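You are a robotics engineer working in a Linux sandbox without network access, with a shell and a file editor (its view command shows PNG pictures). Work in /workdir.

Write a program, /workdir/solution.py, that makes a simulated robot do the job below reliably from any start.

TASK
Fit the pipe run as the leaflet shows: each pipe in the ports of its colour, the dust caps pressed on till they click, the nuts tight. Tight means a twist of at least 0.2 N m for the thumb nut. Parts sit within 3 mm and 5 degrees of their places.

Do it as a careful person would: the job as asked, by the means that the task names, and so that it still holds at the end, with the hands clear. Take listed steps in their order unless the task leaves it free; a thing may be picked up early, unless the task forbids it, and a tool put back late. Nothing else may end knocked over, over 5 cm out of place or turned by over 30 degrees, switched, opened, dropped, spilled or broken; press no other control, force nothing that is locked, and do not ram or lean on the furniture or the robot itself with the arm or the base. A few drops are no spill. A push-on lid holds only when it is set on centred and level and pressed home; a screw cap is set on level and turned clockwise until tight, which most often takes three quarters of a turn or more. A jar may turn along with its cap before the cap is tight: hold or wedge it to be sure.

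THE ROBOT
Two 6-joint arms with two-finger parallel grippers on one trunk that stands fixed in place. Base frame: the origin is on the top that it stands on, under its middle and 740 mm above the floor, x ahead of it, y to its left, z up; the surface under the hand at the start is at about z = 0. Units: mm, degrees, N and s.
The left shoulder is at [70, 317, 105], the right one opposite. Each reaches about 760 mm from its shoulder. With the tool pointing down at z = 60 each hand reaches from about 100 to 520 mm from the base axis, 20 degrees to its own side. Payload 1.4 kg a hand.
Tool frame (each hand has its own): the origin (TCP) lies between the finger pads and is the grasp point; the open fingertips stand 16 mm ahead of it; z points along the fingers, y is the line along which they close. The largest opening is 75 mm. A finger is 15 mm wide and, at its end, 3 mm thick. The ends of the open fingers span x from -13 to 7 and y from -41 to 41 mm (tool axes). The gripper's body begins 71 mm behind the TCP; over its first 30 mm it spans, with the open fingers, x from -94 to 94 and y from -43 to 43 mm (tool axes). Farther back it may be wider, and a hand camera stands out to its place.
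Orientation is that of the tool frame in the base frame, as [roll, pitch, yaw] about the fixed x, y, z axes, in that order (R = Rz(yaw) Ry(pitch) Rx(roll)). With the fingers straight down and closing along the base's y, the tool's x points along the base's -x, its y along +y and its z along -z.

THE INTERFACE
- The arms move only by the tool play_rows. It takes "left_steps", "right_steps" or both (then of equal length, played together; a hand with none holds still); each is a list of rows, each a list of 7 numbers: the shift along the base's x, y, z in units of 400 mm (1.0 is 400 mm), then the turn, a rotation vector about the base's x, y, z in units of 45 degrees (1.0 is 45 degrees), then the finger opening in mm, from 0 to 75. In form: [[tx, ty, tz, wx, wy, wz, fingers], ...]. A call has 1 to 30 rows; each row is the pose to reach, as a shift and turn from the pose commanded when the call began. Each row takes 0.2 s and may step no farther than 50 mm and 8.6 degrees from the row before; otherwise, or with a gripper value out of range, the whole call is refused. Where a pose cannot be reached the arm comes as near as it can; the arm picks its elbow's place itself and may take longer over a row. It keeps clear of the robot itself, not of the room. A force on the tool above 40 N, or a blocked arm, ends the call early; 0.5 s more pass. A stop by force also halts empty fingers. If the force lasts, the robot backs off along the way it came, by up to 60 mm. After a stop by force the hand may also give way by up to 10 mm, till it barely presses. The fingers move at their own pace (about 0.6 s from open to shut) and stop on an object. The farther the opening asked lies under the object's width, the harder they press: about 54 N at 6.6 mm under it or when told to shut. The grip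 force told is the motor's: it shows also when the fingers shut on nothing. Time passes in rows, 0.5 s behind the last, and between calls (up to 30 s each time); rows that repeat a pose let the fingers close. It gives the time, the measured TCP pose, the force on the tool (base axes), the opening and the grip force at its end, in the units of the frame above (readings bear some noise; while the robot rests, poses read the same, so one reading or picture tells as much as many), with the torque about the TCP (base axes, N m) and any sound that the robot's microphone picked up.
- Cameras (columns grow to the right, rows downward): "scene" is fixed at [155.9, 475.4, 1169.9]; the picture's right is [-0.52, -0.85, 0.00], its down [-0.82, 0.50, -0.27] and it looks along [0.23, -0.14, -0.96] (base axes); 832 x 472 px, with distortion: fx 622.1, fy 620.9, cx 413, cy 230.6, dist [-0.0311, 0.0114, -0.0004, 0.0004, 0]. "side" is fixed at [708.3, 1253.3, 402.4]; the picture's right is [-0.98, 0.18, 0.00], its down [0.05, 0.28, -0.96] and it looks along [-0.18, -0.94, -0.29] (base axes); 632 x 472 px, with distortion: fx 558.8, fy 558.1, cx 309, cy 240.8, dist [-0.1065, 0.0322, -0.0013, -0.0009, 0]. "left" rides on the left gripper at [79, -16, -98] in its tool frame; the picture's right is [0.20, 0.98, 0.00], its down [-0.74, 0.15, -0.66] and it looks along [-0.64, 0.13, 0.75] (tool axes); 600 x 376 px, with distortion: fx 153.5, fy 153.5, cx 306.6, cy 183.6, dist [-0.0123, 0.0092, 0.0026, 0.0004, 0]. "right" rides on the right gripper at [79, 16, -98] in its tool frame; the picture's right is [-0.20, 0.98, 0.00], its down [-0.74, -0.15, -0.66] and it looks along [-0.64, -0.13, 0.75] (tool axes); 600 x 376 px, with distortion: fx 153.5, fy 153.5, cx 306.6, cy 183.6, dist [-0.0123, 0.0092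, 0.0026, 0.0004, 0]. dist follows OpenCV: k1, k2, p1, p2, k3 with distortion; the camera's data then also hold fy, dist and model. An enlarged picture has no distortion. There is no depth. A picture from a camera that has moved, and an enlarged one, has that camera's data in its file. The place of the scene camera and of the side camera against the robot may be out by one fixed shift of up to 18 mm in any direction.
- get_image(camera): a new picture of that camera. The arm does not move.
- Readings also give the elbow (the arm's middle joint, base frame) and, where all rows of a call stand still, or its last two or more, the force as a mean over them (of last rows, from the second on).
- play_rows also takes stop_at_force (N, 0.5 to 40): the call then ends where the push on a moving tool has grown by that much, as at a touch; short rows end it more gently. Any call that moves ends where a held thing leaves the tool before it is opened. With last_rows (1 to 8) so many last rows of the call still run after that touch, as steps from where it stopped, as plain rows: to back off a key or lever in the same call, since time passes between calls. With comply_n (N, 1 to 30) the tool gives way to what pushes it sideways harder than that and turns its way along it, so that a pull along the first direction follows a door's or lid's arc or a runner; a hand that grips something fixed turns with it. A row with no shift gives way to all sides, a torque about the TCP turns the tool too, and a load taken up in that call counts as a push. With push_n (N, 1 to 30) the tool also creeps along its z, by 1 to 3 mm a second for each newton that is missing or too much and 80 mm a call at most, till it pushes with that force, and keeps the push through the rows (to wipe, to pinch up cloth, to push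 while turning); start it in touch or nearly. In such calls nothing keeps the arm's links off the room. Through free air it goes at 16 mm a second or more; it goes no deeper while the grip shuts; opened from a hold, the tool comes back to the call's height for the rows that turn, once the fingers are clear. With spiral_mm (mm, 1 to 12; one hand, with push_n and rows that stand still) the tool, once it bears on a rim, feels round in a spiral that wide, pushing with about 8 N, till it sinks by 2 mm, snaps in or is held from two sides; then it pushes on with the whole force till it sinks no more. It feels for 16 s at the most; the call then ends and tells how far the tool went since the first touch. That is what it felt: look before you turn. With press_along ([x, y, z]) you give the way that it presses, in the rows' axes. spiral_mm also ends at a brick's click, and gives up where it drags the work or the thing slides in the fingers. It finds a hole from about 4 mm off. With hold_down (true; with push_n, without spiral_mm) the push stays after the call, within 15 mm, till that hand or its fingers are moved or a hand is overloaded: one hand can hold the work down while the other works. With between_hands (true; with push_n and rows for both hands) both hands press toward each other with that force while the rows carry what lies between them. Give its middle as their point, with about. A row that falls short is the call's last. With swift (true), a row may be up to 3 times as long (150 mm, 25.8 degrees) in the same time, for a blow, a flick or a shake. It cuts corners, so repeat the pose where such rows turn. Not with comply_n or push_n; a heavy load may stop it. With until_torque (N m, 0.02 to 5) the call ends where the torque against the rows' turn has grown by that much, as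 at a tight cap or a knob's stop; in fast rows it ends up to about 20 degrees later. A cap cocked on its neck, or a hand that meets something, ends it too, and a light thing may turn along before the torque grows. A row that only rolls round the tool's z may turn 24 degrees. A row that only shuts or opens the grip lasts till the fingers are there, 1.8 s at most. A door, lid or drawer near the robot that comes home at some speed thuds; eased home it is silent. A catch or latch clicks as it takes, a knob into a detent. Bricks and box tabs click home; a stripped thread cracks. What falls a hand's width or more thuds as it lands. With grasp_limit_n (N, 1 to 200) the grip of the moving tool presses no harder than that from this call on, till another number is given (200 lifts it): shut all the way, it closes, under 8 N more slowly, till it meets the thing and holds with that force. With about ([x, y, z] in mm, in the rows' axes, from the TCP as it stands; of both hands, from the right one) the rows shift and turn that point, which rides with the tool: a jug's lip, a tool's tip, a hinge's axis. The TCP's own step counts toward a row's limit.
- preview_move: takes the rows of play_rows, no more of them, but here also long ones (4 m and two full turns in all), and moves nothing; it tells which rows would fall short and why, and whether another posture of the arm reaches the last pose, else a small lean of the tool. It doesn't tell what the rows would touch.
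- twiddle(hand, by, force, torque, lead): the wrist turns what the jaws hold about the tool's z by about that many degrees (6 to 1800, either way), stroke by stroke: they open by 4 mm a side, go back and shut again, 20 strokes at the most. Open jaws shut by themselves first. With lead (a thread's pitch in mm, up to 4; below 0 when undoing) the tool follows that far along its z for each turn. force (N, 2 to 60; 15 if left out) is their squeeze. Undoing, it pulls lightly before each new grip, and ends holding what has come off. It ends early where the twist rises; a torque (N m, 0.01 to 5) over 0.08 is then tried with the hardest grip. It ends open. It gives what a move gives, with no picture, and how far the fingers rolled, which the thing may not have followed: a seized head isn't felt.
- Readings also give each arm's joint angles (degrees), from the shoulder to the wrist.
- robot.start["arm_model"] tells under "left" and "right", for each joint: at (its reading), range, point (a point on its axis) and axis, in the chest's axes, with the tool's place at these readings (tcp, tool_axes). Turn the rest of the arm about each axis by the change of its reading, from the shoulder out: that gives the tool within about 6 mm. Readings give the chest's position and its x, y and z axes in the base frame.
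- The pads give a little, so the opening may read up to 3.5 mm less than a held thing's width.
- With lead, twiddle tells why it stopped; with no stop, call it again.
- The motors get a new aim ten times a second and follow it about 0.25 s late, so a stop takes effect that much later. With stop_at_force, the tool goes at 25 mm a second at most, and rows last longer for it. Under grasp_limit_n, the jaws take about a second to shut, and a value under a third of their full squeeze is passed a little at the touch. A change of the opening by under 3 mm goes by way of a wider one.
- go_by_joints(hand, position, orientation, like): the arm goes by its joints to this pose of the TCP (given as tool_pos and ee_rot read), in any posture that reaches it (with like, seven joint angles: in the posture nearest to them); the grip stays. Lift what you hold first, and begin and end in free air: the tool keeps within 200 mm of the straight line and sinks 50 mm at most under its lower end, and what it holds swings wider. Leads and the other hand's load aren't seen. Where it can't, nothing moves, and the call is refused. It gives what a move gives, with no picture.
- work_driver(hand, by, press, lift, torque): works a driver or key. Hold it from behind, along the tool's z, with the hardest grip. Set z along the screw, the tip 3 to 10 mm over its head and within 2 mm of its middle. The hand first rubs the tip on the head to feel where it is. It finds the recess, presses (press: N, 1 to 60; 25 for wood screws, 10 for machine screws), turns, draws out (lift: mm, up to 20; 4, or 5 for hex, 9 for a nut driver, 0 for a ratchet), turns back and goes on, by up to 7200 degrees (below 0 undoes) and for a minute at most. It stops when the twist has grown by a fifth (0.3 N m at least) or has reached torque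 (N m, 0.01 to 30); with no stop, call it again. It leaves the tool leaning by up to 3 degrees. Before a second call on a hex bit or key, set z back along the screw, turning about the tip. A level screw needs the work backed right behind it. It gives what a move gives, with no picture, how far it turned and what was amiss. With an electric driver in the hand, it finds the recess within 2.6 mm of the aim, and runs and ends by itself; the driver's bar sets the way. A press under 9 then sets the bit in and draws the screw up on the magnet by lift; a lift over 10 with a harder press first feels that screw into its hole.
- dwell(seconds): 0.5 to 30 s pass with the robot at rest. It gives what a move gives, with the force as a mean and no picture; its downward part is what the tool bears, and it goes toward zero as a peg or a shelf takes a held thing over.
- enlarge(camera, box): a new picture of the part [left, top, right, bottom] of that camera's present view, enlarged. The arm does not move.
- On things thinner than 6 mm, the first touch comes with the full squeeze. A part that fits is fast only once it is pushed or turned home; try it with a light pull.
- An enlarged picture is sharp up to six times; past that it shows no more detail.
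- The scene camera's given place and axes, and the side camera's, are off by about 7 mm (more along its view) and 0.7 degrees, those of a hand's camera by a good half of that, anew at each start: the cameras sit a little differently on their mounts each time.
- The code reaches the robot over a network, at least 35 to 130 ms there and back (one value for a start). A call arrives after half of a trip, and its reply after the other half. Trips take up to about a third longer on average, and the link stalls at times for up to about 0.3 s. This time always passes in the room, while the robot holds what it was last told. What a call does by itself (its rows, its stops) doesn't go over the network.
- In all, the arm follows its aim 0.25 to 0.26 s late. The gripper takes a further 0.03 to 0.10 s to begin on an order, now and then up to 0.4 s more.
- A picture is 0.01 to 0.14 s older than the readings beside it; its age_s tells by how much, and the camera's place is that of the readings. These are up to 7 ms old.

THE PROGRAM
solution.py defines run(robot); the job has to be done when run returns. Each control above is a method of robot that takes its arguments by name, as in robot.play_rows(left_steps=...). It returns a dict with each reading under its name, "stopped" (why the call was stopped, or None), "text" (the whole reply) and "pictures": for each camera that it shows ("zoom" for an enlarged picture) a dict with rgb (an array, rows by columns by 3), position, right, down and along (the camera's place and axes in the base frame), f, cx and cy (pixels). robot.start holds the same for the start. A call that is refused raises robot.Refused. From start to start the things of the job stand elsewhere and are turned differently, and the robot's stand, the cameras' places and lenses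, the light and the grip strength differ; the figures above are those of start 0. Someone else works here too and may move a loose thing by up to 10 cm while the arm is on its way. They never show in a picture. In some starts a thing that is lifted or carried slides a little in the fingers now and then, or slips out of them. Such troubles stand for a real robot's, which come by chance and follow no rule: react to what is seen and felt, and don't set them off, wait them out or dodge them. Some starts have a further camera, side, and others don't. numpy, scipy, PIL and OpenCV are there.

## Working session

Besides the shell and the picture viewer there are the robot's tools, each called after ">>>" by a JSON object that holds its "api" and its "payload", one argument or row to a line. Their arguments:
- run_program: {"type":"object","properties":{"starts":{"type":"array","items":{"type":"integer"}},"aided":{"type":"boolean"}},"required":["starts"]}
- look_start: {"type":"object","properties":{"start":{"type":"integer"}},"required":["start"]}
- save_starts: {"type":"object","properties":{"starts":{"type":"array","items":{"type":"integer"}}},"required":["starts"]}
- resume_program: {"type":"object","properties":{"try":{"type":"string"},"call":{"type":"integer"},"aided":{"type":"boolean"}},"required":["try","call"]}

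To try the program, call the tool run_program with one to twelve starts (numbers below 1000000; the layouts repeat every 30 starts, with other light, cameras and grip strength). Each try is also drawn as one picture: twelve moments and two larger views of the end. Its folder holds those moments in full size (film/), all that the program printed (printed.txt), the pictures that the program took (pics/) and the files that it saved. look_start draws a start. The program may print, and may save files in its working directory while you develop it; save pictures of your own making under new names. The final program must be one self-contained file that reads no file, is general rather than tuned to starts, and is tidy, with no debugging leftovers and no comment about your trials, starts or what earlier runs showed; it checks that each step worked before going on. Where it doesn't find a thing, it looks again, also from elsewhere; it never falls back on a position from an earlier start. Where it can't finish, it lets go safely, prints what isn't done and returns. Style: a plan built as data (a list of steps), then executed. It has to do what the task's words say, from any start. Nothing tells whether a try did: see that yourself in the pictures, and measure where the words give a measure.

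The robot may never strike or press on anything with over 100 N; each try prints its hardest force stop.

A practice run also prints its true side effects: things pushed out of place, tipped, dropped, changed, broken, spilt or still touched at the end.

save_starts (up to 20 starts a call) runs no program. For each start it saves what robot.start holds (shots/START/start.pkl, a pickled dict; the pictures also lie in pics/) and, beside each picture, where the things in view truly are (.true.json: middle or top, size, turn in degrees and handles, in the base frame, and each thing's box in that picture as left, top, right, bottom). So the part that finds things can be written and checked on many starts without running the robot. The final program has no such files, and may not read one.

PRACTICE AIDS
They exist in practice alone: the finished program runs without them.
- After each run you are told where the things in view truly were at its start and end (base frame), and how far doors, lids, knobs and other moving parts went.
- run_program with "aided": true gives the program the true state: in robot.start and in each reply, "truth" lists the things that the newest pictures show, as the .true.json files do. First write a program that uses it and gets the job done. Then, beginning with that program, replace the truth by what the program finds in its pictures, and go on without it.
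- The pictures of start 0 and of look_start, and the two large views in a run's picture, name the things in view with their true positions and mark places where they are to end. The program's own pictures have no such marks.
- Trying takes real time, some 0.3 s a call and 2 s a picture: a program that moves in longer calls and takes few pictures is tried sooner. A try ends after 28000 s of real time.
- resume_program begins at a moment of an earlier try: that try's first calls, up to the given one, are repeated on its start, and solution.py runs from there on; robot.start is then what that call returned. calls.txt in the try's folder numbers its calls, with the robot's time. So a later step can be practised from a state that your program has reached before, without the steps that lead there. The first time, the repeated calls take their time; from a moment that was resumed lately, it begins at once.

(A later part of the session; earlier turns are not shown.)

```bash
cd /workdir && cat src/a_geom.py src/b_vision.py
```

```text
from functools import lru_cache

import cv2
import numpy as np
from scipy import ndimage
from scipy.optimize import least_squares
from scipy.sparse.csgraph import dijkstra
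from scipy.spatial import ConvexHull
from scipy.spatial.transform import Rotation

UP = np.array([0.0, 0.0, 1.0])


# ---------------------------------------------------------------- geometry

def unit(v):
    v = np.asarray(v, float)
    return v / np.maximum(np.linalg.norm(v, axis=-1, keepdims=True), 1e-9)


def turn(vector):
    """Rotation matrix of a rotation vector in degrees."""
    return cv2.Rodrigues(np.radians(np.asarray(vector, float)))[0]


def turn_of(R):
    """Rotation vector of a rotation matrix, in degrees."""
    return Rotation.from_matrix(R).as_rotvec(degrees=True)


def pose(p=(0, 0, 0), R=None):
    T = np.eye(4)
    T[:3, 3] = p
    if R is not None:
        T[:3, :3] = R
    return T


def flat_pose(x, y, z, yaw):
    return pose((x, y, z), turn((0, 0, yaw)))


def inv(T):
    return pose(-T[:3, :3].T @ T[:3, 3], T[:3, :3].T)


def place(T, points):
    return np.asarray(points, float) @ T[:3, :3].T + T[:3, 3]


def nudge(d):
    """The pose of a small shift (mm) and turn (degrees)."""
    return pose(d[:3], turn(d[3:6]))


def nudge_of(T):
    return np.r_[T[:3, 3], turn_of(T[:3, :3])]


def shifted(T, by):
    """The pose moved in the frame that it is given in."""
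    return pose(by) @ T


def backed(T, by):
    """The tool's pose, or each of a stack of them, drawn back along its fingers."""
    return T @ pose((0, 0, -by))


def raised(T, by):
    return shifted(T, by * UP)


def yaw_of(T):
    return np.degrees(np.arctan2(T[1, 0], T[0, 0]))


def tilt_of(T):
    return np.degrees(np.arccos(np.clip(T[2, 2], -1, 1)))


def wrap(angle, period=360.0):
    return (angle + period / 2) % period - period / 2


# ---------------------------------------------------------------- the arms' kinematics

SIDE = {"left": 1.0, "right": -1.0}
UPPER_ARM, FOREARM, FOREARM_BEND, WRIST_LINK = 264.0, 252.24, 13.76, 74.0
SHOULDER_OUT, SHOULDER_UP, MOTOR_OUT = 20.0, 105.0, 58.0
TCP_FROM_WRIST = np.array([44.0, 0.0, 166.3])
TOOL_DOWN = np.diag([-1.0, 1.0, -1.0])
JOINT_LOW = np.array([-148.0, -88.0, 2.0, -88.0, -88.0, -118.0])
JOINT_HIGH = np.array([148.0, 118.0, 175.0, 88.0, 88.0, 118.0])


def arm_foot(hand):
    return np.array([60.0, 300.0 * SIDE[hand], 0.0])


def joints_of(hand, reading):
    """Six joint angles with the same sense for both arms."""
    a, s = reading, -SIDE[hand]
    return np.array([s * a[0], a[1], a[3], a[4], s * (90.0 - a[5]), -s * a[6]])


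def chain(hand, q):
    """The tool's pose, and each joint's place and axis."""
    R = turn((0, 0, q[0]))
    side = R[:, 1]
    shoulder = arm_foot(hand) + R @ (SHOULDER_OUT, 0.0, SHOULDER_UP)
    elbow = shoulder + R @ turn((0, q[1], 0)) @ (0.0, 0.0, UPPER_ARM)
    knuckle = elbow + R @ turn((0, q[1] + q[2] - FOREARM_BEND, 0)) @ (0.0, 0.0, FOREARM)
    R = R @ turn((0, q[1] + q[2] + q[3] - 180.0, 0))
    wrist = knuckle - WRIST_LINK * R[:, 2]
    swing = R[:, 0]
    R = R @ turn((q[4], 0, 0))
    roll = R[:, 2]
    R = R @ turn((0, 0, q[5])) @ TOOL_DOWN
    places = np.array([arm_foot(hand), shoulder, elbow, knuckle, wrist, wrist])
    return pose(wrist + R @ TCP_FROM_WRIST, R), places, np.array([UP, side, side, side, swing, roll])


def forward(hand, q):
    return chain(hand, q)[0]


def inverse(hand, T):
    """Joint angles for one tool pose or a stack of them, elbow up; not a number where the arm is too short."""
    R = T[..., :3, :3] @ TOOL_DOWN
    w = T[..., :3, 3] - T[..., :3, :3] @ TCP_FROM_WRIST - arm_foot(hand)
    base = np.arctan2(w[..., 1], w[..., 0])
    c, s = np.cos(base)[..., None], np.sin(base)[..., None]
    ahead, side = c * R[..., 0, :] + s * R[..., 1, :], c * R[..., 1, :] - s * R[..., 0, :]
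    swing, roll = np.arcsin(np.clip(-side[..., 2], -1, 1)), np.arctan2(side[..., 0], side[..., 1])
    pitch = np.arctan2(ahead[..., 2], R[..., 2, 2])
    out = np.hypot(w[..., 0], w[..., 1]) + WRIST_LINK * np.sin(pitch) - SHOULDER_OUT
    up = w[..., 2] + WRIST_LINK * np.cos(pitch) - SHOULDER_UP
    cosine = (out ** 2 + up ** 2 - UPPER_ARM ** 2 - FOREARM ** 2) / (2 * UPPER_ARM * FOREARM)
    bend = np.arccos(np.where(np.abs(cosine) > 1, np.nan, cosine))
    lean = np.arctan2(out, up) - np.arctan2(FOREARM * np.sin(bend), UPPER_ARM + FOREARM * cosine)
    elbow = bend + np.radians(FOREARM_BEND)
    return np.degrees(np.stack([base, lean, elbow, pitch + np.pi - lean - elbow, swing, roll], -1))


def joint_room(q):
    """Degrees left to the nearest limit, a straight elbow or a wrist swung right over; -99 where out of reach."""
    return np.nan_to_num(np.minimum(q - JOINT_LOW - (0, 0, 20, 0, 10, 0), JOINT_HIGH - q - (0, 0, 0, 0, 10, 0)).min(-1), nan=-99)


def weight_torques(q):
    """About what the arm's own weight loads each joint with, in N m."""
    lean, forearm = np.radians(q[..., 1]), np.radians(q[..., 1] + q[..., 2] - FOREARM_BEND)
    pitch, swing = np.radians(q[..., 1] + q[..., 2] + q[..., 3] - 180), np.radians(q[..., 4])
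    wrist = -(1.0 + 0.6 * np.cos(swing)) * np.sin(pitch)
    elbow = wrist + 5.1 * np.sin(forearm)
    return np.stack([0 * lean, elbow + 7.9 * np.sin(lean), elbow, wrist, -0.6 * np.sin(swing) * np.cos(pitch), 0 * lean], -1)


def jacobian(hand, q):
    """Shift (mm) and turn (degrees) of the tool, in base axes, for one degree of each joint."""
    T, places, axes = chain(hand, q)
    return np.vstack([np.radians(np.cross(axes, T[:3, 3] - places)).T, axes.T])


# ---------------------------------------------------------------- pictures

TABLE_RGB = np.array([196.0, 154.0, 112.0])


def colour_features(rgb):
    """Lightness and two opponent colours, in which contrast depends little on the light."""
    root = np.log(np.asarray(rgb, np.float32) + np.float32(25.0))
    r, g, b = root[..., 0], root[..., 1], root[..., 2]
    return np.stack([(r + g + b) / 3, 1.5 * (r - g), 1.2 * ((r + g) / 2 - b)], -1).astype(np.float32)


def likeness(rgb, colour):
    """How nearly each pixel has this colour, from 0 to 1. A colour far from the bench's counts in shade and glare too."""
    features, colour, best = colour_features(rgb), np.asarray(colour, float), 0.0
    vivid = np.ptp(colour) > 70 and np.linalg.norm((colour_features(colour) - colour_features(TABLE_RGB))[1:]) > 0.5
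    for shade in (colour, 0.55 * colour, 0.8 * colour + 60) if vivid else (colour,):
        wanted = colour_features(shade)
        chroma = min(0.075 + 0.2 * np.linalg.norm(wanted[1:]), 0.5 * np.linalg.norm((wanted - colour_features(TABLE_RGB))[1:]))
        off = (features - wanted) / np.float32([0.27, chroma, chroma])
        best = np.maximum(best, np.exp(-0.25 * (off ** 2).sum(-1) ** 2))
    return best


class Picture:
    def __init__(self, data):
        self.rgb = np.asarray(data["rgb"])
        self.size = np.array(self.rgb.shape[1::-1])
        self.focal = np.array([data["f"], data.get("fy", data["f"])])
        self.centre = np.array([data["cx"], data["cy"]]) - 0.5
        self.dist = np.asarray(data.get("dist", np.zeros(5)), float)
        axes = np.array([data["right"], data["down"], data["along"]]).T
        self.given = pose(data["position"], Rotation.from_matrix(axes).as_matrix())
        self.features = colour_features(self.rgb)
        self.slopes = {}

    def pixels(self, points):
        """Pixels of points in the camera's frame; far outside for those out of view."""
        depth = points[..., 2]
        x, y = points[..., 0] / np.maximum(depth, 1e-3), points[..., 1] / np.maximum(depth, 1e-3)
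        r2 = x * x + y * y
        if self.dist.any():
            k1, k2, p1, p2, k3 = self.dist
            s = np.minimum(r2, 7.0)
            gain = 1 + s * (k1 + s * (k2 + s * k3))
            x, y = x * gain + 2 * p1 * x * y + p2 * (s + 2 * x * x), y * gain + p1 * (s + 2 * y * y) + 2 * p2 * x * y
        uv = np.stack([x, y], -1) * self.focal + self.centre
        return np.where(((depth > 1) & (r2 < 9))[..., None], uv, -1e4)

    def rays(self, uv):
        K = np.array([[self.focal[0], 0, self.centre[0]], [0, self.focal[1], self.centre[1]], [0, 0, 1]])
        xy = cv2.undistortPoints(np.asarray(uv, float).reshape(-1, 1, 2), K, self.dist).reshape(-1, 2)
        return np.c_[xy, np.ones(len(xy))]

    def inside(self, uv, margin=2.0):
        return ((uv >= margin) & (uv <= self.size - 1 - margin)).all(-1)

    def white_gain(self):
        """The gain that gives the bench's wood its usual colour, or None where too little of it shows."""
        rgb = self.rgb[::4, ::4].reshape(-1, 3) + 1.0
        warm, deep = rgb[:, 0] / rgb[:, 1], rgb[:, 1] / rgb[:, 2]
        wood = (warm > 1.12) & (warm < 1.48) & (deep > 1.18) & (deep < 1.7) & (rgb[:, 0] > 90)
        return TABLE_RGB / np.median(rgb[wood], 0) if wood.mean() > 0.12 else None

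    def uncovered(self, camera, scene):
        """A mask of the pixels on which none of a list of (solids, pose) shows."""
        mask = np.ones(self.rgb.shape[:2], np.float32)
        for solids, T in scene:
            view = inv(camera) @ T
            for solid in solids:
                uv = self.pixels(place(view, solid.outline(inv(view)[:3, 3])[0]))
                uv = uv[uv[:, 0] > -9e3]
                if len(uv) > 2:
                    cv2.fillConvexPoly(mask, cv2.convexHull(uv.round().astype(np.int32)), 0)
        return cv2.erode(mask, np.ones((3, 3)))

    def slope(self, blur):
        """Gradients of the features, scaled so that a sharp step reads as its height."""
        blur = 1.2 * 1.5 ** round(np.log(max(blur, 1.2) / 1.2) / np.log(1.5))
        if blur not in self.slopes:
            soft = cv2.GaussianBlur(self.features, (0, 0), blur)
            gain = 2.5 * np.hypot(blur, 1.0) / 8
            self.slopes[blur] = [cv2.Sobel(soft, cv2.CV_32F, a, 1 - a, scale=gain) for a in (1, 0)]
        return self.slopes[blur]


def sample(image, uv):
    """The image's values at an array of pixels that has two leading axes."""
    uv = uv.astype(np.float32)
    return cv2.remap(image, uv[..., 0], uv[..., 1], cv2.INTER_LINEAR, borderMode=cv2.BORDER_CONSTANT)


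# ---------------------------------------------------------------- solids

class Solid:
    """A convex piece of one colour. Its edges count in a fit by their trust, which may vary along them.

    rough is how far the real edges may lie from the model's; shade how much darker its sides look than its top."""

    def __init__(self, colour, trust, rough=0.6, shade=0.28):
        self.colour, self.rough, self.shade = colour, rough, shade
        self.trust = trust if callable(trust) else lambda points: np.full(len(points), float(trust))


class Hull(Solid):
    def __init__(self, corners, colour=None, trust=0.0):
        super().__init__(colour, trust)
        self.corners = np.asarray(corners, float)
        hull = ConvexHull(self.corners)
        self.planes = np.unique(hull.equations.round(6), axis=0)
        self.middle = self.corners.mean(0)
        self.reach = np.linalg.norm(self.corners - self.middle, axis=1).max()
        on = np.abs(self.corners @ self.planes[:, :3].T + self.planes[:, 3]) < 1e-3
        points, tangents = [], []
        for i, j in zip(*np.nonzero(np.triu(on.astype(int) @ on.T >= 2, 1))):
            a, b = self.corners[i], self.corners[j]
            count = max(int(np.linalg.norm(b - a) / 1.5), 1)
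            points.append(a + np.outer((np.arange(count) + 0.5) / count, b - a))
            tangents.append(np.tile(unit(b - a), (count, 1)))
        self.edges = np.vstack(points), np.vstack(tangents)

    def outline(self, eye):
        return self.edges

    def hit(self, eye, rays):
        """How far along each ray it is met, and the normal there."""
        speed = rays @ self.planes[:, :3].T
        with np.errstate(divide="ignore", invalid="ignore"):
            t = -(self.planes[:, :3] @ eye + self.planes[:, 3]) / speed
        entry = np.where(speed < 0, t, -np.inf)
        near, far = entry.max(1), np.where(speed >= 0, t, np.inf).min(1)
        return np.where((near < far) & (near > 0), near, np.inf), self.planes[entry.argmax(1), :3]

    def bounds(self):
        """Pose, half sizes and roundness of the box or cylinder that stands for it as an obstacle."""
        low, high = self.corners.min(0), self.corners.max(0)
        return pose((low + high) / 2), (high - low) / 2, False


def box(xs, ys, zs, colour=None, trust=0.0):
    return Hull([(x, y, z) for x in xs for y in ys for z in zs], colour, trust)


class Rod(Solid):
    """A cylinder from a to b. Only the listed ends (0 for a, 1 for b) show a rim."""

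    def __init__(self, a, b, radius, colour=None, trust=0.0, rims=(0, 1), **finish):
        super().__init__(colour, trust, **finish)
        self.a, self.b, self.radius, self.rims = np.asarray(a, float), np.asarray(b, float), radius, rims
        self.length, self.axis = np.linalg.norm(self.b - self.a), unit(self.b - self.a)
        self.middle, self.reach = (self.a + self.b) / 2, np.hypot(radius, self.length / 2)

    def outline(self, eye):
        away = eye - self.a - self.axis * ((eye - self.a) @ self.axis) + 1e-6
        u = unit(away)
        v = np.cross(self.axis, u)
        angle = np.linspace(0, 2 * np.pi, int(max(24, 6 * self.radius)), endpoint=False)[:, None]
        points = [(self.a, self.b)[end] + self.radius * (u * np.cos(angle) + v * np.sin(angle)) for end in self.rims]
        tangents = [v * np.cos(angle) - u * np.sin(angle) for _ in self.rims]
        cosine = min(self.radius / np.linalg.norm(away), 1.0)
        along = self.a + np.outer(np.arange(0.75, self.length - 0.5, 1.0), self.axis)
        for sign in (-1, 1):
            points.append(along + self.radius * (u * cosine + sign * v * np.sqrt(1 - cosine ** 2)))
            tangents.append(np.tile(self.axis, (len(along), 1)))
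        return np.vstack(points), np.vstack(tangents)

    def hit(self, eye, rays):
        start, speed = (eye - self.a) @ self.axis, rays @ self.axis
        o, d = eye - self.a - start * self.axis, rays - np.outer(speed, self.axis)
        a, b = (d * d).sum(1) + 1e-12, d @ o
        square = b * b - a * (o @ o - self.radius ** 2)
        root = np.sqrt(np.maximum(square, 0))
        ends = (np.array([[0.0], [self.length]]) - start) / np.where(np.abs(speed) < 1e-9, 1e-9, speed)
        wall = (-b - root) / a
        near, far = np.maximum(wall, ends.min(0)), np.minimum((-b + root) / a, ends.max(0))
        normal = np.where((wall > ends.min(0))[:, None], (o + d * wall[:, None]) / self.radius,
                          -np.sign(speed)[:, None] * self.axis)
        return np.where((square > 0) & (near < far) & (near > 0), near, np.inf), normal

    def bounds(self):
        across = unit(np.cross(self.axis, np.eye(3)[np.abs(self.axis).argmin()]))
        axes = np.c_[across, np.cross(self.axis, across), self.axis]
        return pose(self.middle, axes), np.array([self.radius, self.radius, self.length / 2]), True


def post(x, y, low, high, radius, colour=None, trust=0.0, rims=(0, 1), **finish):
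    return Rod((x, y, low), (x, y, high), radius, colour, trust, rims, **finish)


def cast(scene, eye, rays):
    """Distance and expected colour (not a number where unknown) along unit rays into a list of (solids, pose)."""
    with np.errstate(divide="ignore"):
        depth = np.where(rays[:, 2] < 0, -eye[2] / rays[:, 2], np.inf)
    rgb = np.where(np.isfinite(depth)[:, None], TABLE_RGB, np.nan)
    for solids, T in scene:
        local_eye, local_rays = place(inv(T), eye), rays @ T[:3, :3]
        for solid in solids:
            to = solid.middle - local_eye
            near = np.nonzero(to @ to - (local_rays @ to) ** 2 < solid.reach ** 2)[0]
            if len(near):
                t, normal = solid.hit(local_eye, local_rays[near])
                first = t < depth[near]
                depth[near[first]] = t[first]
                light = 1 - solid.shade * (1 - normal[first] @ T[2, :3])
                rgb[near[first]] = np.nan if solid.colour is None else np.outer(light, solid.colour)
    return depth, rgb


# ---------------------------------------------------------------- fitting a model to pictures

class View:
    """A picture with its camera's pose and all else that is known to be before it, as a list of (solids, pose)."""

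    def __init__(self, picture, camera, others):
        self.picture, self.camera, self.others = picture, camera, others


class Edges:
    """The edges of a body that one picture should show, with the contrast expected across each."""

    def __init__(self, view, solids, T, spacing=5.0):
        picture, eye, others = view.picture, view.camera[:3, 3], view.others
        self.picture, self.view = picture, inv(view.camera)
        parts = [(s, *s.outline(place(inv(T), eye))) for s in solids]
        points, tangents = np.vstack([p[1] for p in parts]), np.vstack([p[2] for p in parts])
        trust = np.concatenate([p[0].trust(p[1]) for p in parts])
        rough = np.concatenate([np.full(len(p[1]), p[0].rough) for p in parts])
        uv = picture.pixels(place(self.view @ T, points))
        keep = (trust > 0) & picture.inside(uv, 3)
        points, tangents, trust, rough, uv = points[keep], tangents[keep], trust[keep], rough[keep], uv[keep]
        world = place(T, points)
        distance = np.linalg.norm(world - eye, axis=1)
        rays = (world - eye) / distance[:, None]
        along = unit(picture.pixels(place(self.view @ T, points + 0.05 * tangents)) - uv)
        normal = np.c_[along[:, 1], -along[:, 0]]
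        across = unit(np.cross(tangents @ T[:3, :3].T, rays))
        across *= np.sign(((picture.pixels(place(self.view, world + 0.05 * across)) - uv) * normal).sum(1))[:, None]
        gap = np.maximum(0.6, 1.2 * distance / picture.focal[0])[:, None]
        scene = [(solids, T)] + list(others)
        beside = np.vstack([unit(world + k * across - eye) for k in (-0.03, 0.03, -gap, gap)])
        depth, colour = cast(scene, eye, beside)
        depth, colour = depth.reshape(4, -1), colour_features(colour).reshape(4, -1, 3)
        seen = depth[:2].max(0) > distance - 0.6
        seen &= np.abs(((tangents @ T[:3, :3].T) * rays).sum(1)) < 0.97
        hidden = cast(others, eye, np.vstack([unit(world + k * across - eye) for k in (-2 * gap, 2 * gap)]))[0]
        seen &= hidden.reshape(2, -1).min(0) > distance - 12
        contrast = colour[3] - colour[2]
        strength = np.linalg.norm(contrast, axis=1)
        seen &= ~(strength < 0.08)
        index = np.nonzero(seen)[0]
        cell = np.c_[uv[index] // spacing, np.round(2 * np.abs(normal[index, 0]))]
        index = index[np.unique(cell, axis=0, return_index=True)[1]] if len(index) else index
        self.points, self.normal, self.known = points[index], normal[index], np.isfinite(strength[index])
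        self.contrast = np.nan_to_num(unit(contrast[index])).astype(np.float32)
        self.trust = trust[index] * np.where(self.known, np.clip(np.nan_to_num(strength[index]) / 0.4, 0.3, 1), 0.5)
        self.rough = rough[index] * picture.focal[0] / distance[index]
        self.finest = max(1.5, np.median(self.rough)) if len(index) else 1.5

    def project(self, T):
        """Pixels of the edge points, and how they move with a nudge of the body in its own frame."""
        M = self.view @ T
        uv = self.picture.pixels(place(M, self.points))
        moves = [(self.picture.pixels(place(M @ step, self.points)) - uv) / 0.01 for step in SMALL_NUDGES]
        return uv, np.clip(np.stack(moves, -1), -500, 500)

    def response(self, uv, blur, rows=slice(None)):
        """How strongly the picture shows each expected edge at these pixels (edges by candidates)."""
        gx, gy = self.picture.slope(blur)
        n = self.normal[rows, None, :].astype(np.float32)
        sx, sy = sample(gx, uv), sample(gy, uv)
        g, lateral = sx * n[..., :1] + sy * n[..., 1:], sx * n[..., 1:] - sy * n[..., :1]
        size = np.linalg.norm(g, axis=-1)
        signed = (g * self.contrast[rows, None, :]).sum(-1)
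        value = np.where(self.known[rows, None], signed - 0.3 * (size - np.abs(signed)), size)
        return np.maximum(value - 0.5 * np.linalg.norm(lateral, axis=-1), 0)


SMALL_NUDGES = [nudge(0.01 * row) for row in np.eye(6)]


def firmness(response):
    return response ** 2 / (response ** 2 + 0.12 ** 2)


class Fit:
    def __init__(self, T, info, support, count):
        self.pose, self.info, self.support, self.count = T, info, support, count


def coarse_search(edges, T, root, keep):
    """The few nudges within about three sigmas at which the pictures show the edges best."""
    views = [(e, *e.project(T)) for e in edges]
    A = np.vstack([(J @ root).reshape(-1, 6) for _, _, J in views])
    _, spread, directions = np.linalg.svd(A / np.sqrt(len(A) / 2), full_matrices=False)
    step = max(1.5, spread[0] / 4, (spread[:3].prod() / 25) ** (1 / 3), spread[3] / 1.5)
    axes = [np.arange(-int(3 * s / step), int(3 * s / step) + 1) * step / s for s in spread[:3]]
    grid = np.stack(np.meshgrid(*axes, indexing="ij"), -1)
    nudges = grid.reshape(-1, 3) @ directions[:3] @ root.T
    score, weight = np.zeros(len(nudges)), 0.0
    stride = max(1, len(A) // 500)
    for e, uv, J in views:
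        rows = slice(None, None, stride)
        found = e.response(uv[rows, None, :] + np.einsum("nik,ck->nci", J[rows], nudges), 0.7 * step, rows)
        score += e.trust[rows] @ (found / (found + 0.25))
        weight += e.trust[rows].sum()
    score = score.reshape(grid.shape[:3]) / weight * (1 - 0.012 * (grid ** 2).sum(-1))
    peaks = np.nonzero((score == ndimage.maximum_filter(score, 3)).ravel() & (score.ravel() >= 0.7 * score.max()))[0]
    return nudges[peaks[np.argsort(-score.ravel()[peaks])[:keep]]], step


def refine(edges, T, guess, prior, reach):
    """Draws the model's edges onto the nearest ones in the pictures, looking ever less far (in pixels) for them."""
    for _ in range(12):
        H, b, support, weight = np.zeros((6, 6)), np.zeros(6), 0.0, 0.0
        for e in edges:
            width = max(reach, e.finest)
            offsets = np.linspace(-2.5, 2.5, 21) * width
            uv, J = e.project(T)
            found = e.response(uv[:, None, :] + e.normal[:, None, :] * offsets[:, None], width / 2)
            peak = (found[:, 1:-1] >= found[:, :-2]) & (found[:, 1:-1] > found[:, 2:])
            merit = peak * found[:, 1:-1] / (found[:, 1:-1] + 0.25) * np.exp(-0.25 * (offsets[1:-1] / width) ** 2)
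            k, rows = merit.argmax(1) + 1, np.arange(len(uv))
            low, top, high = found[rows, k - 1], found[rows, k], found[rows, k + 1]
            miss = offsets[k] + 0.25 * width * np.clip(0.5 * (high - low) / (2 * top - low - high + 1e-6), -1, 1)
            w = e.trust * firmness(top) * (merit.max(1) > 0) / (1 + (miss / (0.8 * width)) ** 2) ** 2
            row = np.einsum("ni,nik->nk", e.normal, J)
            precision = w / (1.0 + e.rough ** 2) / max(1.0, 0.75 * width / e.finest)
            H += row.T @ (row * precision[:, None])
            b += row.T @ (precision * miss)
            support, weight = support + w.sum(), weight + e.trust.sum()
        step = np.linalg.solve(H + prior, b - prior @ nudge_of(inv(guess) @ T))
        T = T @ nudge(step)
        if reach <= 1.5 and step @ H @ step < 0.05:
            break
        reach *= 0.7
    return Fit(T, H, support / weight, weight)


def fit_body(views, solids, guess, spread, tries=3, spacing=5.0, start=None):
    """A body's pose from some views. spread is the guess's covariance, as a nudge in its own frame.

    With start, a pose that already lies about right in the pictures, there is no search."""
    def visible(T):
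        edges = [Edges(view, solids, T, spacing) for view in views]
        return [e for e in edges if len(e.points) > 3]

    def merit(fit):
        off = nudge_of(inv(guess) @ fit.pose)
        return fit.support * min(1.0, fit.count / 15) - 0.004 * off @ prior @ off

    edges, prior = visible(guess if start is None else start), np.linalg.inv(spread)
    if not edges:
        return Fit(guess, np.zeros((6, 6)), 0.0, 0.0)
    if start is not None:
        return refine(edges, start, guess, prior, 3.0)
    starts, step = coarse_search(edges, guess, np.linalg.cholesky(spread), tries)
    fits = []
    for first in starts:
        fit = refine(edges, guess @ nudge(first), guess, prior, 1.5 * step)
        again = visible(fit.pose)
        fits.append(refine(again, fit.pose, guess, prior, 2.0) if again else fit)
    return max(fits, key=merit)


def fit_details(views, details, body, T):
    """How well the views show some details of a body that has this pose, where the rest of it does not hide them."""
    views = [View(view.picture, view.camera, view.others + [([s for s in body if s not in details], T)]) for view in views]
    return fit_body(views, details, T, spread_of(0.3, 0.3, 0.3, 0.3, 0.3, 0.3), start=T)


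def spread_of(*sigmas):
    return np.diag(np.square(np.asarray(sigmas, float)))


def carry_over(T):
    """Turns a nudge in the frame T into the same motion as a nudge in the frame that T is given in."""
    R, (x, y, z) = T[:3, :3], np.radians(T[:3, 3])
    return np.block([[R, np.array([[0, -z, y], [z, 0, -x], [-y, x, 0]]) @ R], [np.zeros((3, 3)), R]])


# ---------------------------------------------------------------- finding a coloured shape on the bench

def match_pattern(pictures, masks, camera, gain, kind, count):
    """Up to count upright poses at which the kind's colour shows within its outline and not around it, best first."""
    inner, outer, step = kind.inner, kind.outer, kind.grain
    ticks = np.arange(-720.0, 720.0, step)
    x, y = np.meshgrid(ticks + camera[0, 3], ticks + camera[1, 3])
    level = place(inv(camera), np.stack([x, y, 0 * x + kind.sight], -1))
    plan = np.max([sample(likeness(p.rgb * gain, kind.colour) * mask, p.pixels(level)) for p, mask in zip(pictures, masks)], 0)
    seeds = np.argwhere(cv2.dilate(plan, np.ones((5, 5)))[::2, ::2] > 0.5)[:, ::-1] * 2.0
    if not len(seeds):
        return []
    seeds = seeds[::1 + len(seeds) // 8000]
    yaws = np.arange(0.0, 180.0, 180.0 if kind.round else 4.0)
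    plan, scores = cv2.blur(plan, (2, 2)), []
    for yaw in yaws:
        R = turn((0, 0, yaw))[:2, :2] / step
        within, around = (sample(plan, seeds[:, None] + 0.5 + points @ R.T).mean(1) for points in (inner, outer))
        scores.append(within - 0.8 * around)
    best, score, found = np.argmax(scores, 0), np.max(scores, 0), []
    while len(found) < count and score.max() > 0.3:
        k = score.argmax()
        T = flat_pose(*(seeds[k] * step + ticks[0] + camera[:2, 3]), kind.stand, yaws[best[k]])
        found.append(T)
        offset = np.abs((seeds - seeds[k]) * step @ T[:2, :2])
        score[(offset < np.abs(outer).max(0)).all(1)] = 0
    return found
```

```bash
cd /workdir && cat src/c_models.py src/d_world.py
```

```text
# ---------------------------------------------------------------- what the things look like

RGB = {"red": (190, 68, 62), "yellow": (216, 180, 54), "blue": (62, 87, 156), "green": (60, 132, 76),
       "purple": (123, 74, 146), "grey": (122, 120, 119), "plate": (136, 149, 84), "dark": (50, 50, 50),
       "black": (62, 59, 58), "brown": (134, 88, 58), "cream": (218, 208, 182), "cap": (190, 56, 52),
       "nut": (190, 185, 180), "brass": (130, 92, 40), "finger": (55, 53, 50), "tray": (203, 197, 186),
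       "paper": (225, 218, 200), "steel": (130, 130, 130)}

PLATE_TOP, PORT_TOP, PORT_FLOOR, NIPPLE_TOP, PEDESTAL_TOP, STUD_TOP = 13.0, 34.0, 19.0, 46.3, 40.0, 107.5
PORTS = {"red": (105.0, -30.0), "yellow": (105.0, 0.0), "blue": (105.0, 30.0),
         "green": (148.0, -15.0), "purple": (148.0, 15.0)}
NIPPLE, STUD = (148.0, 61.0), (45.0, 56.0)
BLOCK_HEIGHT = {"black": 18.0, "brown": 24.0, "cream": 16.0}
LOWER_GROOVES, UPPER_GROOVES = (-30.0, 0.0, 30.0), (-15.0, 15.0)
GROOVES = {"black": ((), LOWER_GROOVES), "brown": (LOWER_GROOVES, UPPER_GROOVES), "cream": (UPPER_GROOVES, ())}
PIPE_RADIUS, BEND = 6.0, 18.0


def base_solids():
    solids = [box((-180, 180), (-95, 95), (0, PLATE_TOP), RGB["plate"], lambda p: 0.5 * (p[:, 2] > PLATE_TOP - 0.1))]
    for end in (-1, 1):
        solids.append(box((end * 88, end * 168), (-78, 78), (PLATE_TOP, PORT_TOP), RGB["grey"],
                          lambda p: 1.0 * (p[:, 2] > PLATE_TOP + 0.1)))
        solids.append(box((end * 34, end * 56), (-68, 68), (PLATE_TOP, PEDESTAL_TOP), RGB["plate"],
                          lambda p: 0.5 * (p[:, 2] > PLATE_TOP + 0.1)))
        for colour, (x, y) in PORTS.items():
            solids.append(post(end * x, y, PORT_TOP, PORT_TOP + 0.3, 12.0, RGB[colour], 2.0, rims=(1,)))
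            solids.append(post(end * x, y, PORT_TOP, PORT_TOP + 0.35, 6.8, RGB["dark"], 1.0, rims=(1,)))
        for side in (-1, 1):
            solids.append(post(end * NIPPLE[0], side * NIPPLE[1], PORT_TOP, NIPPLE_TOP, 6.0, RGB["brass"],
                               lambda p: 0.7 * (p[:, 2] < NIPPLE_TOP - 3), (0,)))
            solids.append(post(end * STUD[0], side * STUD[1], PEDESTAL_TOP, STUD_TOP, 4.0, None, 0.5, ()))
    return solids


def block_solids(colour):
    """The long side runs along x, with the origin in the middle of the underside."""
    height = BLOCK_HEIGHT[colour]

    def trust(p):
        grooved = np.zeros(len(p), bool)
        for level, grooves in zip((0.0, height), GROOVES[colour]):
            for x in grooves:
                grooved |= (np.abs(p[:, 0] - x) < 7) & (np.abs(p[:, 2] - level) < 0.1)
        return np.where(grooved, 0.0, np.where(p[:, 2] < 0.1, 0.6, 1.0))
    holes = [post(x, 0, height - 1, height + 0.05, 4.6, 0.45 * np.array(RGB[colour]), 1.5, (1,)) for x in (-STUD[1], STUD[1])]
    return [box((-68, 68), (-11, 11), (0, height), RGB[colour], trust)] + holes


def pipe_height(colour):
    return 39.0 if PORTS[colour][0] < 120 else 63.0


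def pipe_bands(colour):
    half = PORTS[colour][0]
    return np.array([(-half + 20, -half + 44), (-26, 26), (half - 44, half - 20)])


def pipe_solids(colour):
    """The bar runs along x, with the origin in the middle of its axis and the legs below."""
    half, height = PORTS[colour][0], pipe_height(colour)
    marks = np.r_[BEND - half, pipe_bands(colour).ravel(), half - BEND]
    solids = []
    for k in range(7):
        band = k % 2 == 1
        solids.append(Rod((marks[k], 0, 0), (marks[k + 1], 0, 0), PIPE_RADIUS - 0.1,
                          RGB[colour] if band else None, 1.5 if band else 0.8, (0, 1) if band else ()))
    for end in (-1, 1):
        arc = [(end * (half - BEND + BEND * np.sin(a)), 0, BEND * (np.cos(a) - 1)) for a in np.linspace(0, np.pi / 2, 5)]
        solids += [Rod(a, b, PIPE_RADIUS, None, 0.8, ()) for a, b in zip(arc, arc[1:])]
        solids.append(post(end * half, 0, -height, -BEND, PIPE_RADIUS, None, 1.2, (0,)))
    return solids


def cap_solids():
    return [post(0, 0, 0, 17.5, 8.82, RGB["cap"], 1.0, rough=0.3, shade=0.0)]


def nut_solids():
    """The lobed wheel counts as a rough cylinder. The collar under it never shows from above."""
    return [post(0, 0, 5, 20, 13.0, RGB["steel"], lambda p: np.where(p[:, 2] > 19.9, 1.0, 0.45), rough=0.9, shade=0.1),
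            post(0, 0, 19, 20.05, 4.35, RGB["dark"], 2.0, (1,), rough=0.4), post(0, 0, 0, 5, 9.0)]


# Cuts through a finger: tool z, x of its back edge, and y of its inner and outer face beyond half the opening.
FINGER = np.array([(16.0, -4.4, 0.0, 2.75), (14.0, -6.4, 0.0, 3.1), (-11.2, -29.6, 0.7, 7.45),
                   (-46.0, -57.4, 3.1, 22.0), (-58.0, -94.0, 3.5, 28.0)])
FINGER_FRONT = 7.0


@lru_cache(64)
def gripper_solids(opening):
    """The fingers and the gripper's body in the tool's frame."""
    solids = [box((-94, 12), (-55, 55), (-90, -58), RGB["finger"]), post(-44, 0, -170, -90, 34, RGB["finger"])]
    for side in (-1, 1):
        for cuts in (FINGER[:3], FINGER[2:4], FINGER[3:]):
            corners = [(x, side * (y + opening / 2), z) for z, back, *faces in cuts for x in (back, FINGER_FRONT) for y in faces]
            solids.append(Hull(corners, RGB["finger"], lambda p: 1.0 * (p[:, 2] > 0) + 0.5 * (p[:, 2] > -10) + 0.3 * (p[:, 2] > -35)))
    return solids


def gripper_balls(hand, opening):
    """Balls (x, y, z, radius) on the fingers, the gripper's body and its camera, in the tool's frame."""
    balls = []
    for z in np.r_[16:-12:-4, -12:-59:-7.5]:
        back, inner, outer = (np.interp(-z, -FINGER[:, 0], FINGER[:, k]) for k in (1, 2, 3))
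        cut = [(x, outer) for x in np.linspace(back, FINGER_FRONT, 2 + int((FINGER_FRONT - back) / 7))]
        cut += [(back, inner), (FINGER_FRONT, inner)]
        balls += [(x, side * (y + opening / 2), z, 0.5 + max(0.0, -z) / 25) for x, y in cut for side in (-1, 1)]
    wide = max(36.0, opening / 2 + 19)
    balls += [(x, y, -68, 10) for x in np.linspace(-87, 5, 9) for y in np.linspace(-wide, wide, 7)]
    balls += [(x, y, -84, 10) for x in (-87, -56, -26, 5) for y in (-36, 36)]
    balls += [(-44, 0, z, 38) for z in (-108, -138)] + [(x, -16 * SIDE[hand], -116, 12) for x in (15, 35, 55)]
    return np.array(balls + [(86, -17 * SIDE[hand], -106, 26)], float)


def camera_mount(hand):
    s = SIDE[hand]
    axes = np.array([[0.203 * s, -0.7385, -0.6431], [0.9792, 0.153 * s, 0.1332 * s], [0.0, -0.6567, 0.7541]])
    return pose((78.7, -16.3 * s, -98.4), Rotation.from_matrix(axes).as_matrix())


def lattice(xs, ys):
    return np.array([(x, y) for x in xs for y in ys], float)


def ring(radius, count=12):
    angles = np.linspace(0, 2 * np.pi, count, endpoint=False)
    return radius * np.c_[np.cos(angles), np.sin(angles)]


def grip(x, z, lean=0.0, roll=0.0, pad=9.0):
    """The tool's pose with this point of a part between its pads, leaning about the closing line and the part's x."""
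    return pose((x, 0, z), turn((roll, 0, 0)) @ turn((0, lean, 0)) @ TOOL_DOWN) @ pose((0, 0, -pad))


class Kind:
    """A sort of thing: its solids, the pattern by which it is spotted from above, and how it may be held.

    The pattern is seen at the height sight: the colour shows at the points inner and not at the points outer.
    stand is the height of its origin when it stands upright. tips are the points that lead the way into its seat."""

    def __init__(self, name, solids, colour=None, inner=(), outer=(), sight=0.0, grain=2.5,
                 stand=0.0, width=0.0, tips=(), grips=(), balls=(), shades=(1.0,)):
        self.name, self.solids, self.colour, self.shades = name, solids, colour, shades
        self.inner, self.outer, self.sight, self.grain = inner, outer, sight, grain
        self.stand, self.width, self.tips, self.balls = stand, width, np.array(tips, float), np.array(balls, float)
        self.round = len(tips) == 1
        ends = np.array([place(T, [-half, half]) for T, half, _ in (solid.bounds() for solid in solids)]).reshape(-1, 3)
        self.low, self.high = ends.min(0), ends.max(0)
        self.turns = np.array([flat_pose(0, 0, 0, a) for a in range(0, 360, 10 if self.round else 180)])
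        self.grips, self.grip_costs = np.array([g for g, _ in grips]), np.array([cost for _, cost in grips])
        self.square = np.array([stand > 0 or abs(g[2, 1]) < 0.01 for g in self.grips])

    def around(self, T, slack):
        """Points all over the box that holds a thing of this kind at this pose, with this much room to spare."""
        xs, ys, zs = (np.linspace(a - slack, b + slack, n) for a, b, n in zip(self.low, self.high, (9, 5, 2)))
        return place(T, [(x, y, z) for x in xs for y in ys for z in zs])

    def lifted(self, T, pattern):
        """Where the points of a pattern lie on a thing at this pose."""
        return place(T, np.c_[pattern, np.full(len(pattern), self.sight - self.stand)])


def low_grips(tips_up, places, leans, roll=0.0):
    """Grips, each with a cost, on a part that lies on the bench, with the fingertips this far above its underside."""
    grips = []
    for lean in leans:
        corners = place(grip(0, 0, lean), [(FINGER_FRONT, 0, 16), (FINGER[0, 1], 0, 16)])
        grips += [(pose((0, 0, tips_up)) @ pose(R=turn((roll, 0, 0))) @ grip(x, -corners[:, 2].min(), lean),
                   abs(lean) / 8 + abs(x) / 20 + abs(roll) / 3) for x in places]
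    return grips


def cap_kind():
    return Kind("dust cap", cap_solids(), RGB["cap"], np.vstack([ring(2, 4), ring(5, 6)]), ring(24), 10.0, width=18.0,
                tips=[(0, 0, 0)], grips=low_grips(4.5, [0], range(-44, 41, 4)), balls=[(0, 0, 9, 12)])


def nut_kind():
    return Kind("thumb nut", nut_solids(), RGB["nut"], ring(9), ring(29), 17.0, width=26.0,
                tips=[(0, 0, 0)], grips=low_grips(5.0, [0], range(-44, 41, 4)), balls=[(0, 0, 12, 15)], shades=(1.0, 0.7, 0.45))


def block_kind(colour):
    height, along = BLOCK_HEIGHT[colour], np.linspace(-60, 60, 13)
    outer = np.vstack([lattice(along, (-27, 27)), lattice((-84, 84), (-6, -3, 0, 3, 6))])
    balls = [(x, y, z, 3) for x in np.linspace(-65, 65, 12) for y in (-8, 8) for z in (3, height - 3)]
    grips = low_grips(10.0 if height > 20 else 4.5, (0, -16, 16, -32, 32), range(-44, 41, 4))
    for roll in (-24, -16, -8, -1, 1, 8, 16, 24):
        grips += low_grips(max(height - 14, 4 + abs(roll) / 4), (0, -28, 28, -56, 56), range(-32, 41, 8), roll)
    return Kind(colour + " block", block_solids(colour), RGB[colour], lattice(along, (-5, 5)), outer, 0.6 * height,
                width=22.0, tips=[(-STUD[1], 0, 0), (STUD[1], 0, 0)], grips=grips, balls=balls)


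def pipe_kind(colour):
    half, height = PORTS[colour][0], pipe_height(colour)
    bands = np.concatenate([np.linspace(a + 4, b - 4, 6) for a, b in pipe_bands(colour)])
    outer = np.vstack([lattice(bands, (-16, 16)), lattice((-42, -36, 36, 42), (-1, 0, 1))])
    balls = [(x, 0, 0, 7) for x in np.linspace(-half + 8, half - 8, 25)]
    balls += [(x, 0, z, 7) for x in (-half, half) for z in np.linspace(7 - height, -10, 6)]
    places = (-21, -8, -66, 8, -82) if half < 120 else (-78, -92, -21, -108, -124)
    grips = [(grip(x, 0, lean, roll, 7.0), k + abs(lean) / 10 + abs(roll) / 12) for k, x in enumerate(places)
             for lean in range(-32, 41, 8) for roll in range(-80, 81, 8)]
    return Kind(colour + " pipe", pipe_solids(colour), RGB[colour], lattice(bands, (0,)), outer, height + 3, stand=height,
                width=2 * PIPE_RADIUS, tips=[(-half, 0, -height), (half, 0, -height)], grips=grips, balls=balls)


KINDS = {"cap": cap_kind(), "nut": nut_kind(), **{c: block_kind(c) for c in BLOCK_HEIGHT}, **{c: pipe_kind(c) for c in PORTS}}
FIXTURE = Kind("base plate", base_solids(), RGB["plate"],
               np.vstack([lattice((-70, -20, 0, 20, 70), (-75, -40, 0, 40, 75)), lattice((-165, -130, 130, 165), (-87, 87))]),
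               np.vstack([lattice((-135, 135), (-45, 0, 45)), lattice((-140, -50, 50, 140), (-122, 122)), lattice((-205, 205), (-50, 50))]),
               PLATE_TOP + 4, 5.0)

# The workplace as it is laid out around the base plate, whose y points to the leaflet and the wall behind it.
TRAY = Kind("tray", [box((-92.5, 92.5), (-162, 162), (0, 16), RGB["tray"], lambda p: 1.0 * (p[:, 2] > 0.1))])
LEAFLET = Kind("leaflet", [box((-210, 210), (0, 3), (0, 297), RGB["paper"], 1.0), box((-205, 205), (4, 120), (40, 285))])
ROOM = Kind("room", [box((-1500, 1500), (392, 500), (0, 1200)), box((-1500, 1500), (365, 400), (380, 1200)),
                     box((740, 1400), (-110, 400), (0, 70)), box((870, 1400), (175, 400), (0, 280)),
                     box((-1400, -700), (-200, 400), (0, 110))])
TRAY_PLACE, LEAFLET_PLACE = pose((-315, 35, 0)), pose((0, 182, 5), turn((-30.5, 0, 0)))
BENCH_AREA = lattice(np.arange(-580, 721, 20), np.arange(-320, 371, 20))


# ---------------------------------------------------------------- what is known of the scene

# What lies between an arm's readings and the truth, with the usual value and spread of each term.
FOOT, ZEROS, SAG, TIP, MOUNT, LOCAL = slice(0, 6), slice(6, 11), slice(11, 14), slice(14, 17), slice(17, 23), slice(23, 29)
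ARM_TERMS = np.array([3, -3, -3, -0.15, -1, 0, 0, 0.3, 0, 0, 0, 0.055, 0.03, 0.3, -1, 0, -2, 1, 0, 3] + [0] * 9, float)
ARM_SPREAD = np.array([9, 5, 3.5, 0.4, 0.6, 0.5, 0.8, 0.8, 3, 2, 3.5, 0.03, 0.06, 0.15, 1.5, 1.5, 1.5,
                       5, 5, 5, 0.35, 0.35, 0.35, 1.0, 1.0, 1.0, 0.25, 0.25, 0.25])


def joint_errors(q, terms):
    shoulder, elbow, wrist = terms[SAG]
    return np.r_[0, terms[ZEROS]] + weight_torques(q) * (0, shoulder, elbow, wrist, wrist, 0)


def arm_ends(hand, terms):
    """The poses that go before and behind the nominal chain."""
    foot = arm_foot(hand)
    return pose(foot) @ nudge(terms[FOOT]) @ pose(-foot), pose(terms[TIP]) @ nudge(terms[LOCAL])


class Thing:
    """Its pose is given in its parent: an arm's tool, another thing, or the bench for None.

    slack is None for a thing that stands upright as things are laid out, and else the spread of a slight shift of it."""

    def __init__(self, kind, T, parent=None):
        self.kind, self.pose, self.parent = kind, T, parent
        self.slot, self.slack, self.fitted, self.examined = None, None, False, False

    def where(self):
        return self.pose if self.parent is None else self.parent.where() @ self.pose


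class Scene:
    """Keeps the things' poses and the arms' calibration, as one Kalman filter over all that the hand cameras see."""

    def __init__(self, arms):
        self.arms, self.things = arms, []
        for k, arm in enumerate(arms):
            arm.slot = slice(k * len(ARM_TERMS), (k + 1) * len(ARM_TERMS))
        self.cover = np.diag(np.tile(ARM_SPREAD ** 2, len(arms)))

    def put(self, thing, T, parent, spread):
        """Adds the thing, or forgets what was known of it, and gives it this pose."""
        if thing.slot is None:
            thing.slot = slice(len(self.cover), len(self.cover) + 6)
            self.cover = np.pad(self.cover, (0, 6))
        if thing not in self.things:
            self.things.append(thing)
        thing.pose, thing.parent = T, parent
        self.cover[thing.slot, :] = self.cover[:, thing.slot] = 0
        self.cover[thing.slot, thing.slot] = spread
        return thing

    def loosen(self, thing, spread):
        self.cover[thing.slot, thing.slot] += spread

    def drop(self, thing):
        self.things.remove(thing)
        if thing.slot.stop == len(self.cover):
            self.cover, thing.slot = self.cover[:-6, :-6].copy(), None

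    def drift(self, arm):
        """The part of the calibration that holds only nearby fades with the way gone since the last look."""
        gone = nudge_of(inv(arm.last_look) @ arm.where())
        keep = 0.95 * np.exp(-np.linalg.norm(gone[:3]) / 120 - np.linalg.norm(gone[3:]) / 25)
        local = np.arange(len(self.cover))[arm.slot][LOCAL]
        arm.terms[LOCAL] *= keep
        self.cover[local, :] *= keep
        self.cover[:, local] *= keep
        self.cover[local, local] += (1 - keep ** 2) * ARM_SPREAD[LOCAL] ** 2
        arm.last_look = arm.where()

    def sensitivity(self, arm, thing):
        """How the thing seems nudged, as this arm's camera sees it, by an error in each term of the filter."""
        H, back = np.zeros((6, len(self.cover))), inv(thing.where()) @ arm.camera()
        owners = [thing]
        while owners[-1].parent is not None:
            owners.append(owners[-1].parent)
        for owner in owners:
            if isinstance(owner, Thing) and owner.slot is not None:
                H[:, owner.slot] = carry_over(inv(thing.where()) @ owner.where())
        for moved in self.arms:
            if moved is arm or moved in owners:
                for k in range(len(ARM_TERMS)):
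                    moved.terms[k] += 0.01
                    H[:, moved.slot.start + k] = nudge_of(back @ inv(arm.camera()) @ thing.where()) / 0.01
                    moved.terms[k] -= 0.01
        return H

    def in_view(self, arm, but=None):
        """All else that is known, as a list of (solids, pose)."""
        others = [(t.kind.solids, t.where()) for t in self.things if t is not but and t.kind is not ROOM]
        return others + self.robot_solids(arm) * (but is None or but.kind.name != "fingers")

    def robot_solids(self, arm, q=None):
        """The whole robot as a list of (solids, pose), with this arm at the readings q if they are given."""
        return [(POLE, np.eye(4))] + [part for each in self.arms for part in each.solids(q if each is arm else None)]

    def view(self, arm, picture, but=None):
        return View(picture, arm.camera(), self.in_view(arm, but))

    def measure(self, arm, thing, picture, start=None):
        H = self.sensitivity(arm, thing)
        spread = H @ self.cover @ H.T + spread_of(0.02, 0.02, 0.02, 0.005, 0.005, 0.005)
        fit = fit_body([self.view(arm, picture, thing)], thing.kind.solids, thing.where(), spread, start=start)
        fit.sensitivity, fit.spread = H, spread
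        return fit

    def accept(self, arm, thing, fit):
        seen = inv(arm.camera()) @ fit.pose
        gain = self.cover @ fit.sensitivity.T @ np.linalg.inv(fit.spread)
        for _ in range(3):
            change = gain @ nudge_of(inv(thing.where()) @ arm.camera() @ seen)
            for each in self.arms:
                each.terms += change[each.slot]
            for each in self.things:
                each.pose = each.pose @ nudge(change[each.slot])
        left = np.linalg.inv(np.linalg.inv(fit.spread) + 0.3 * fit.info)
        self.cover -= gain @ (fit.spread - left) @ gain.T
        self.cover = (self.cover + self.cover.T) / 2
```

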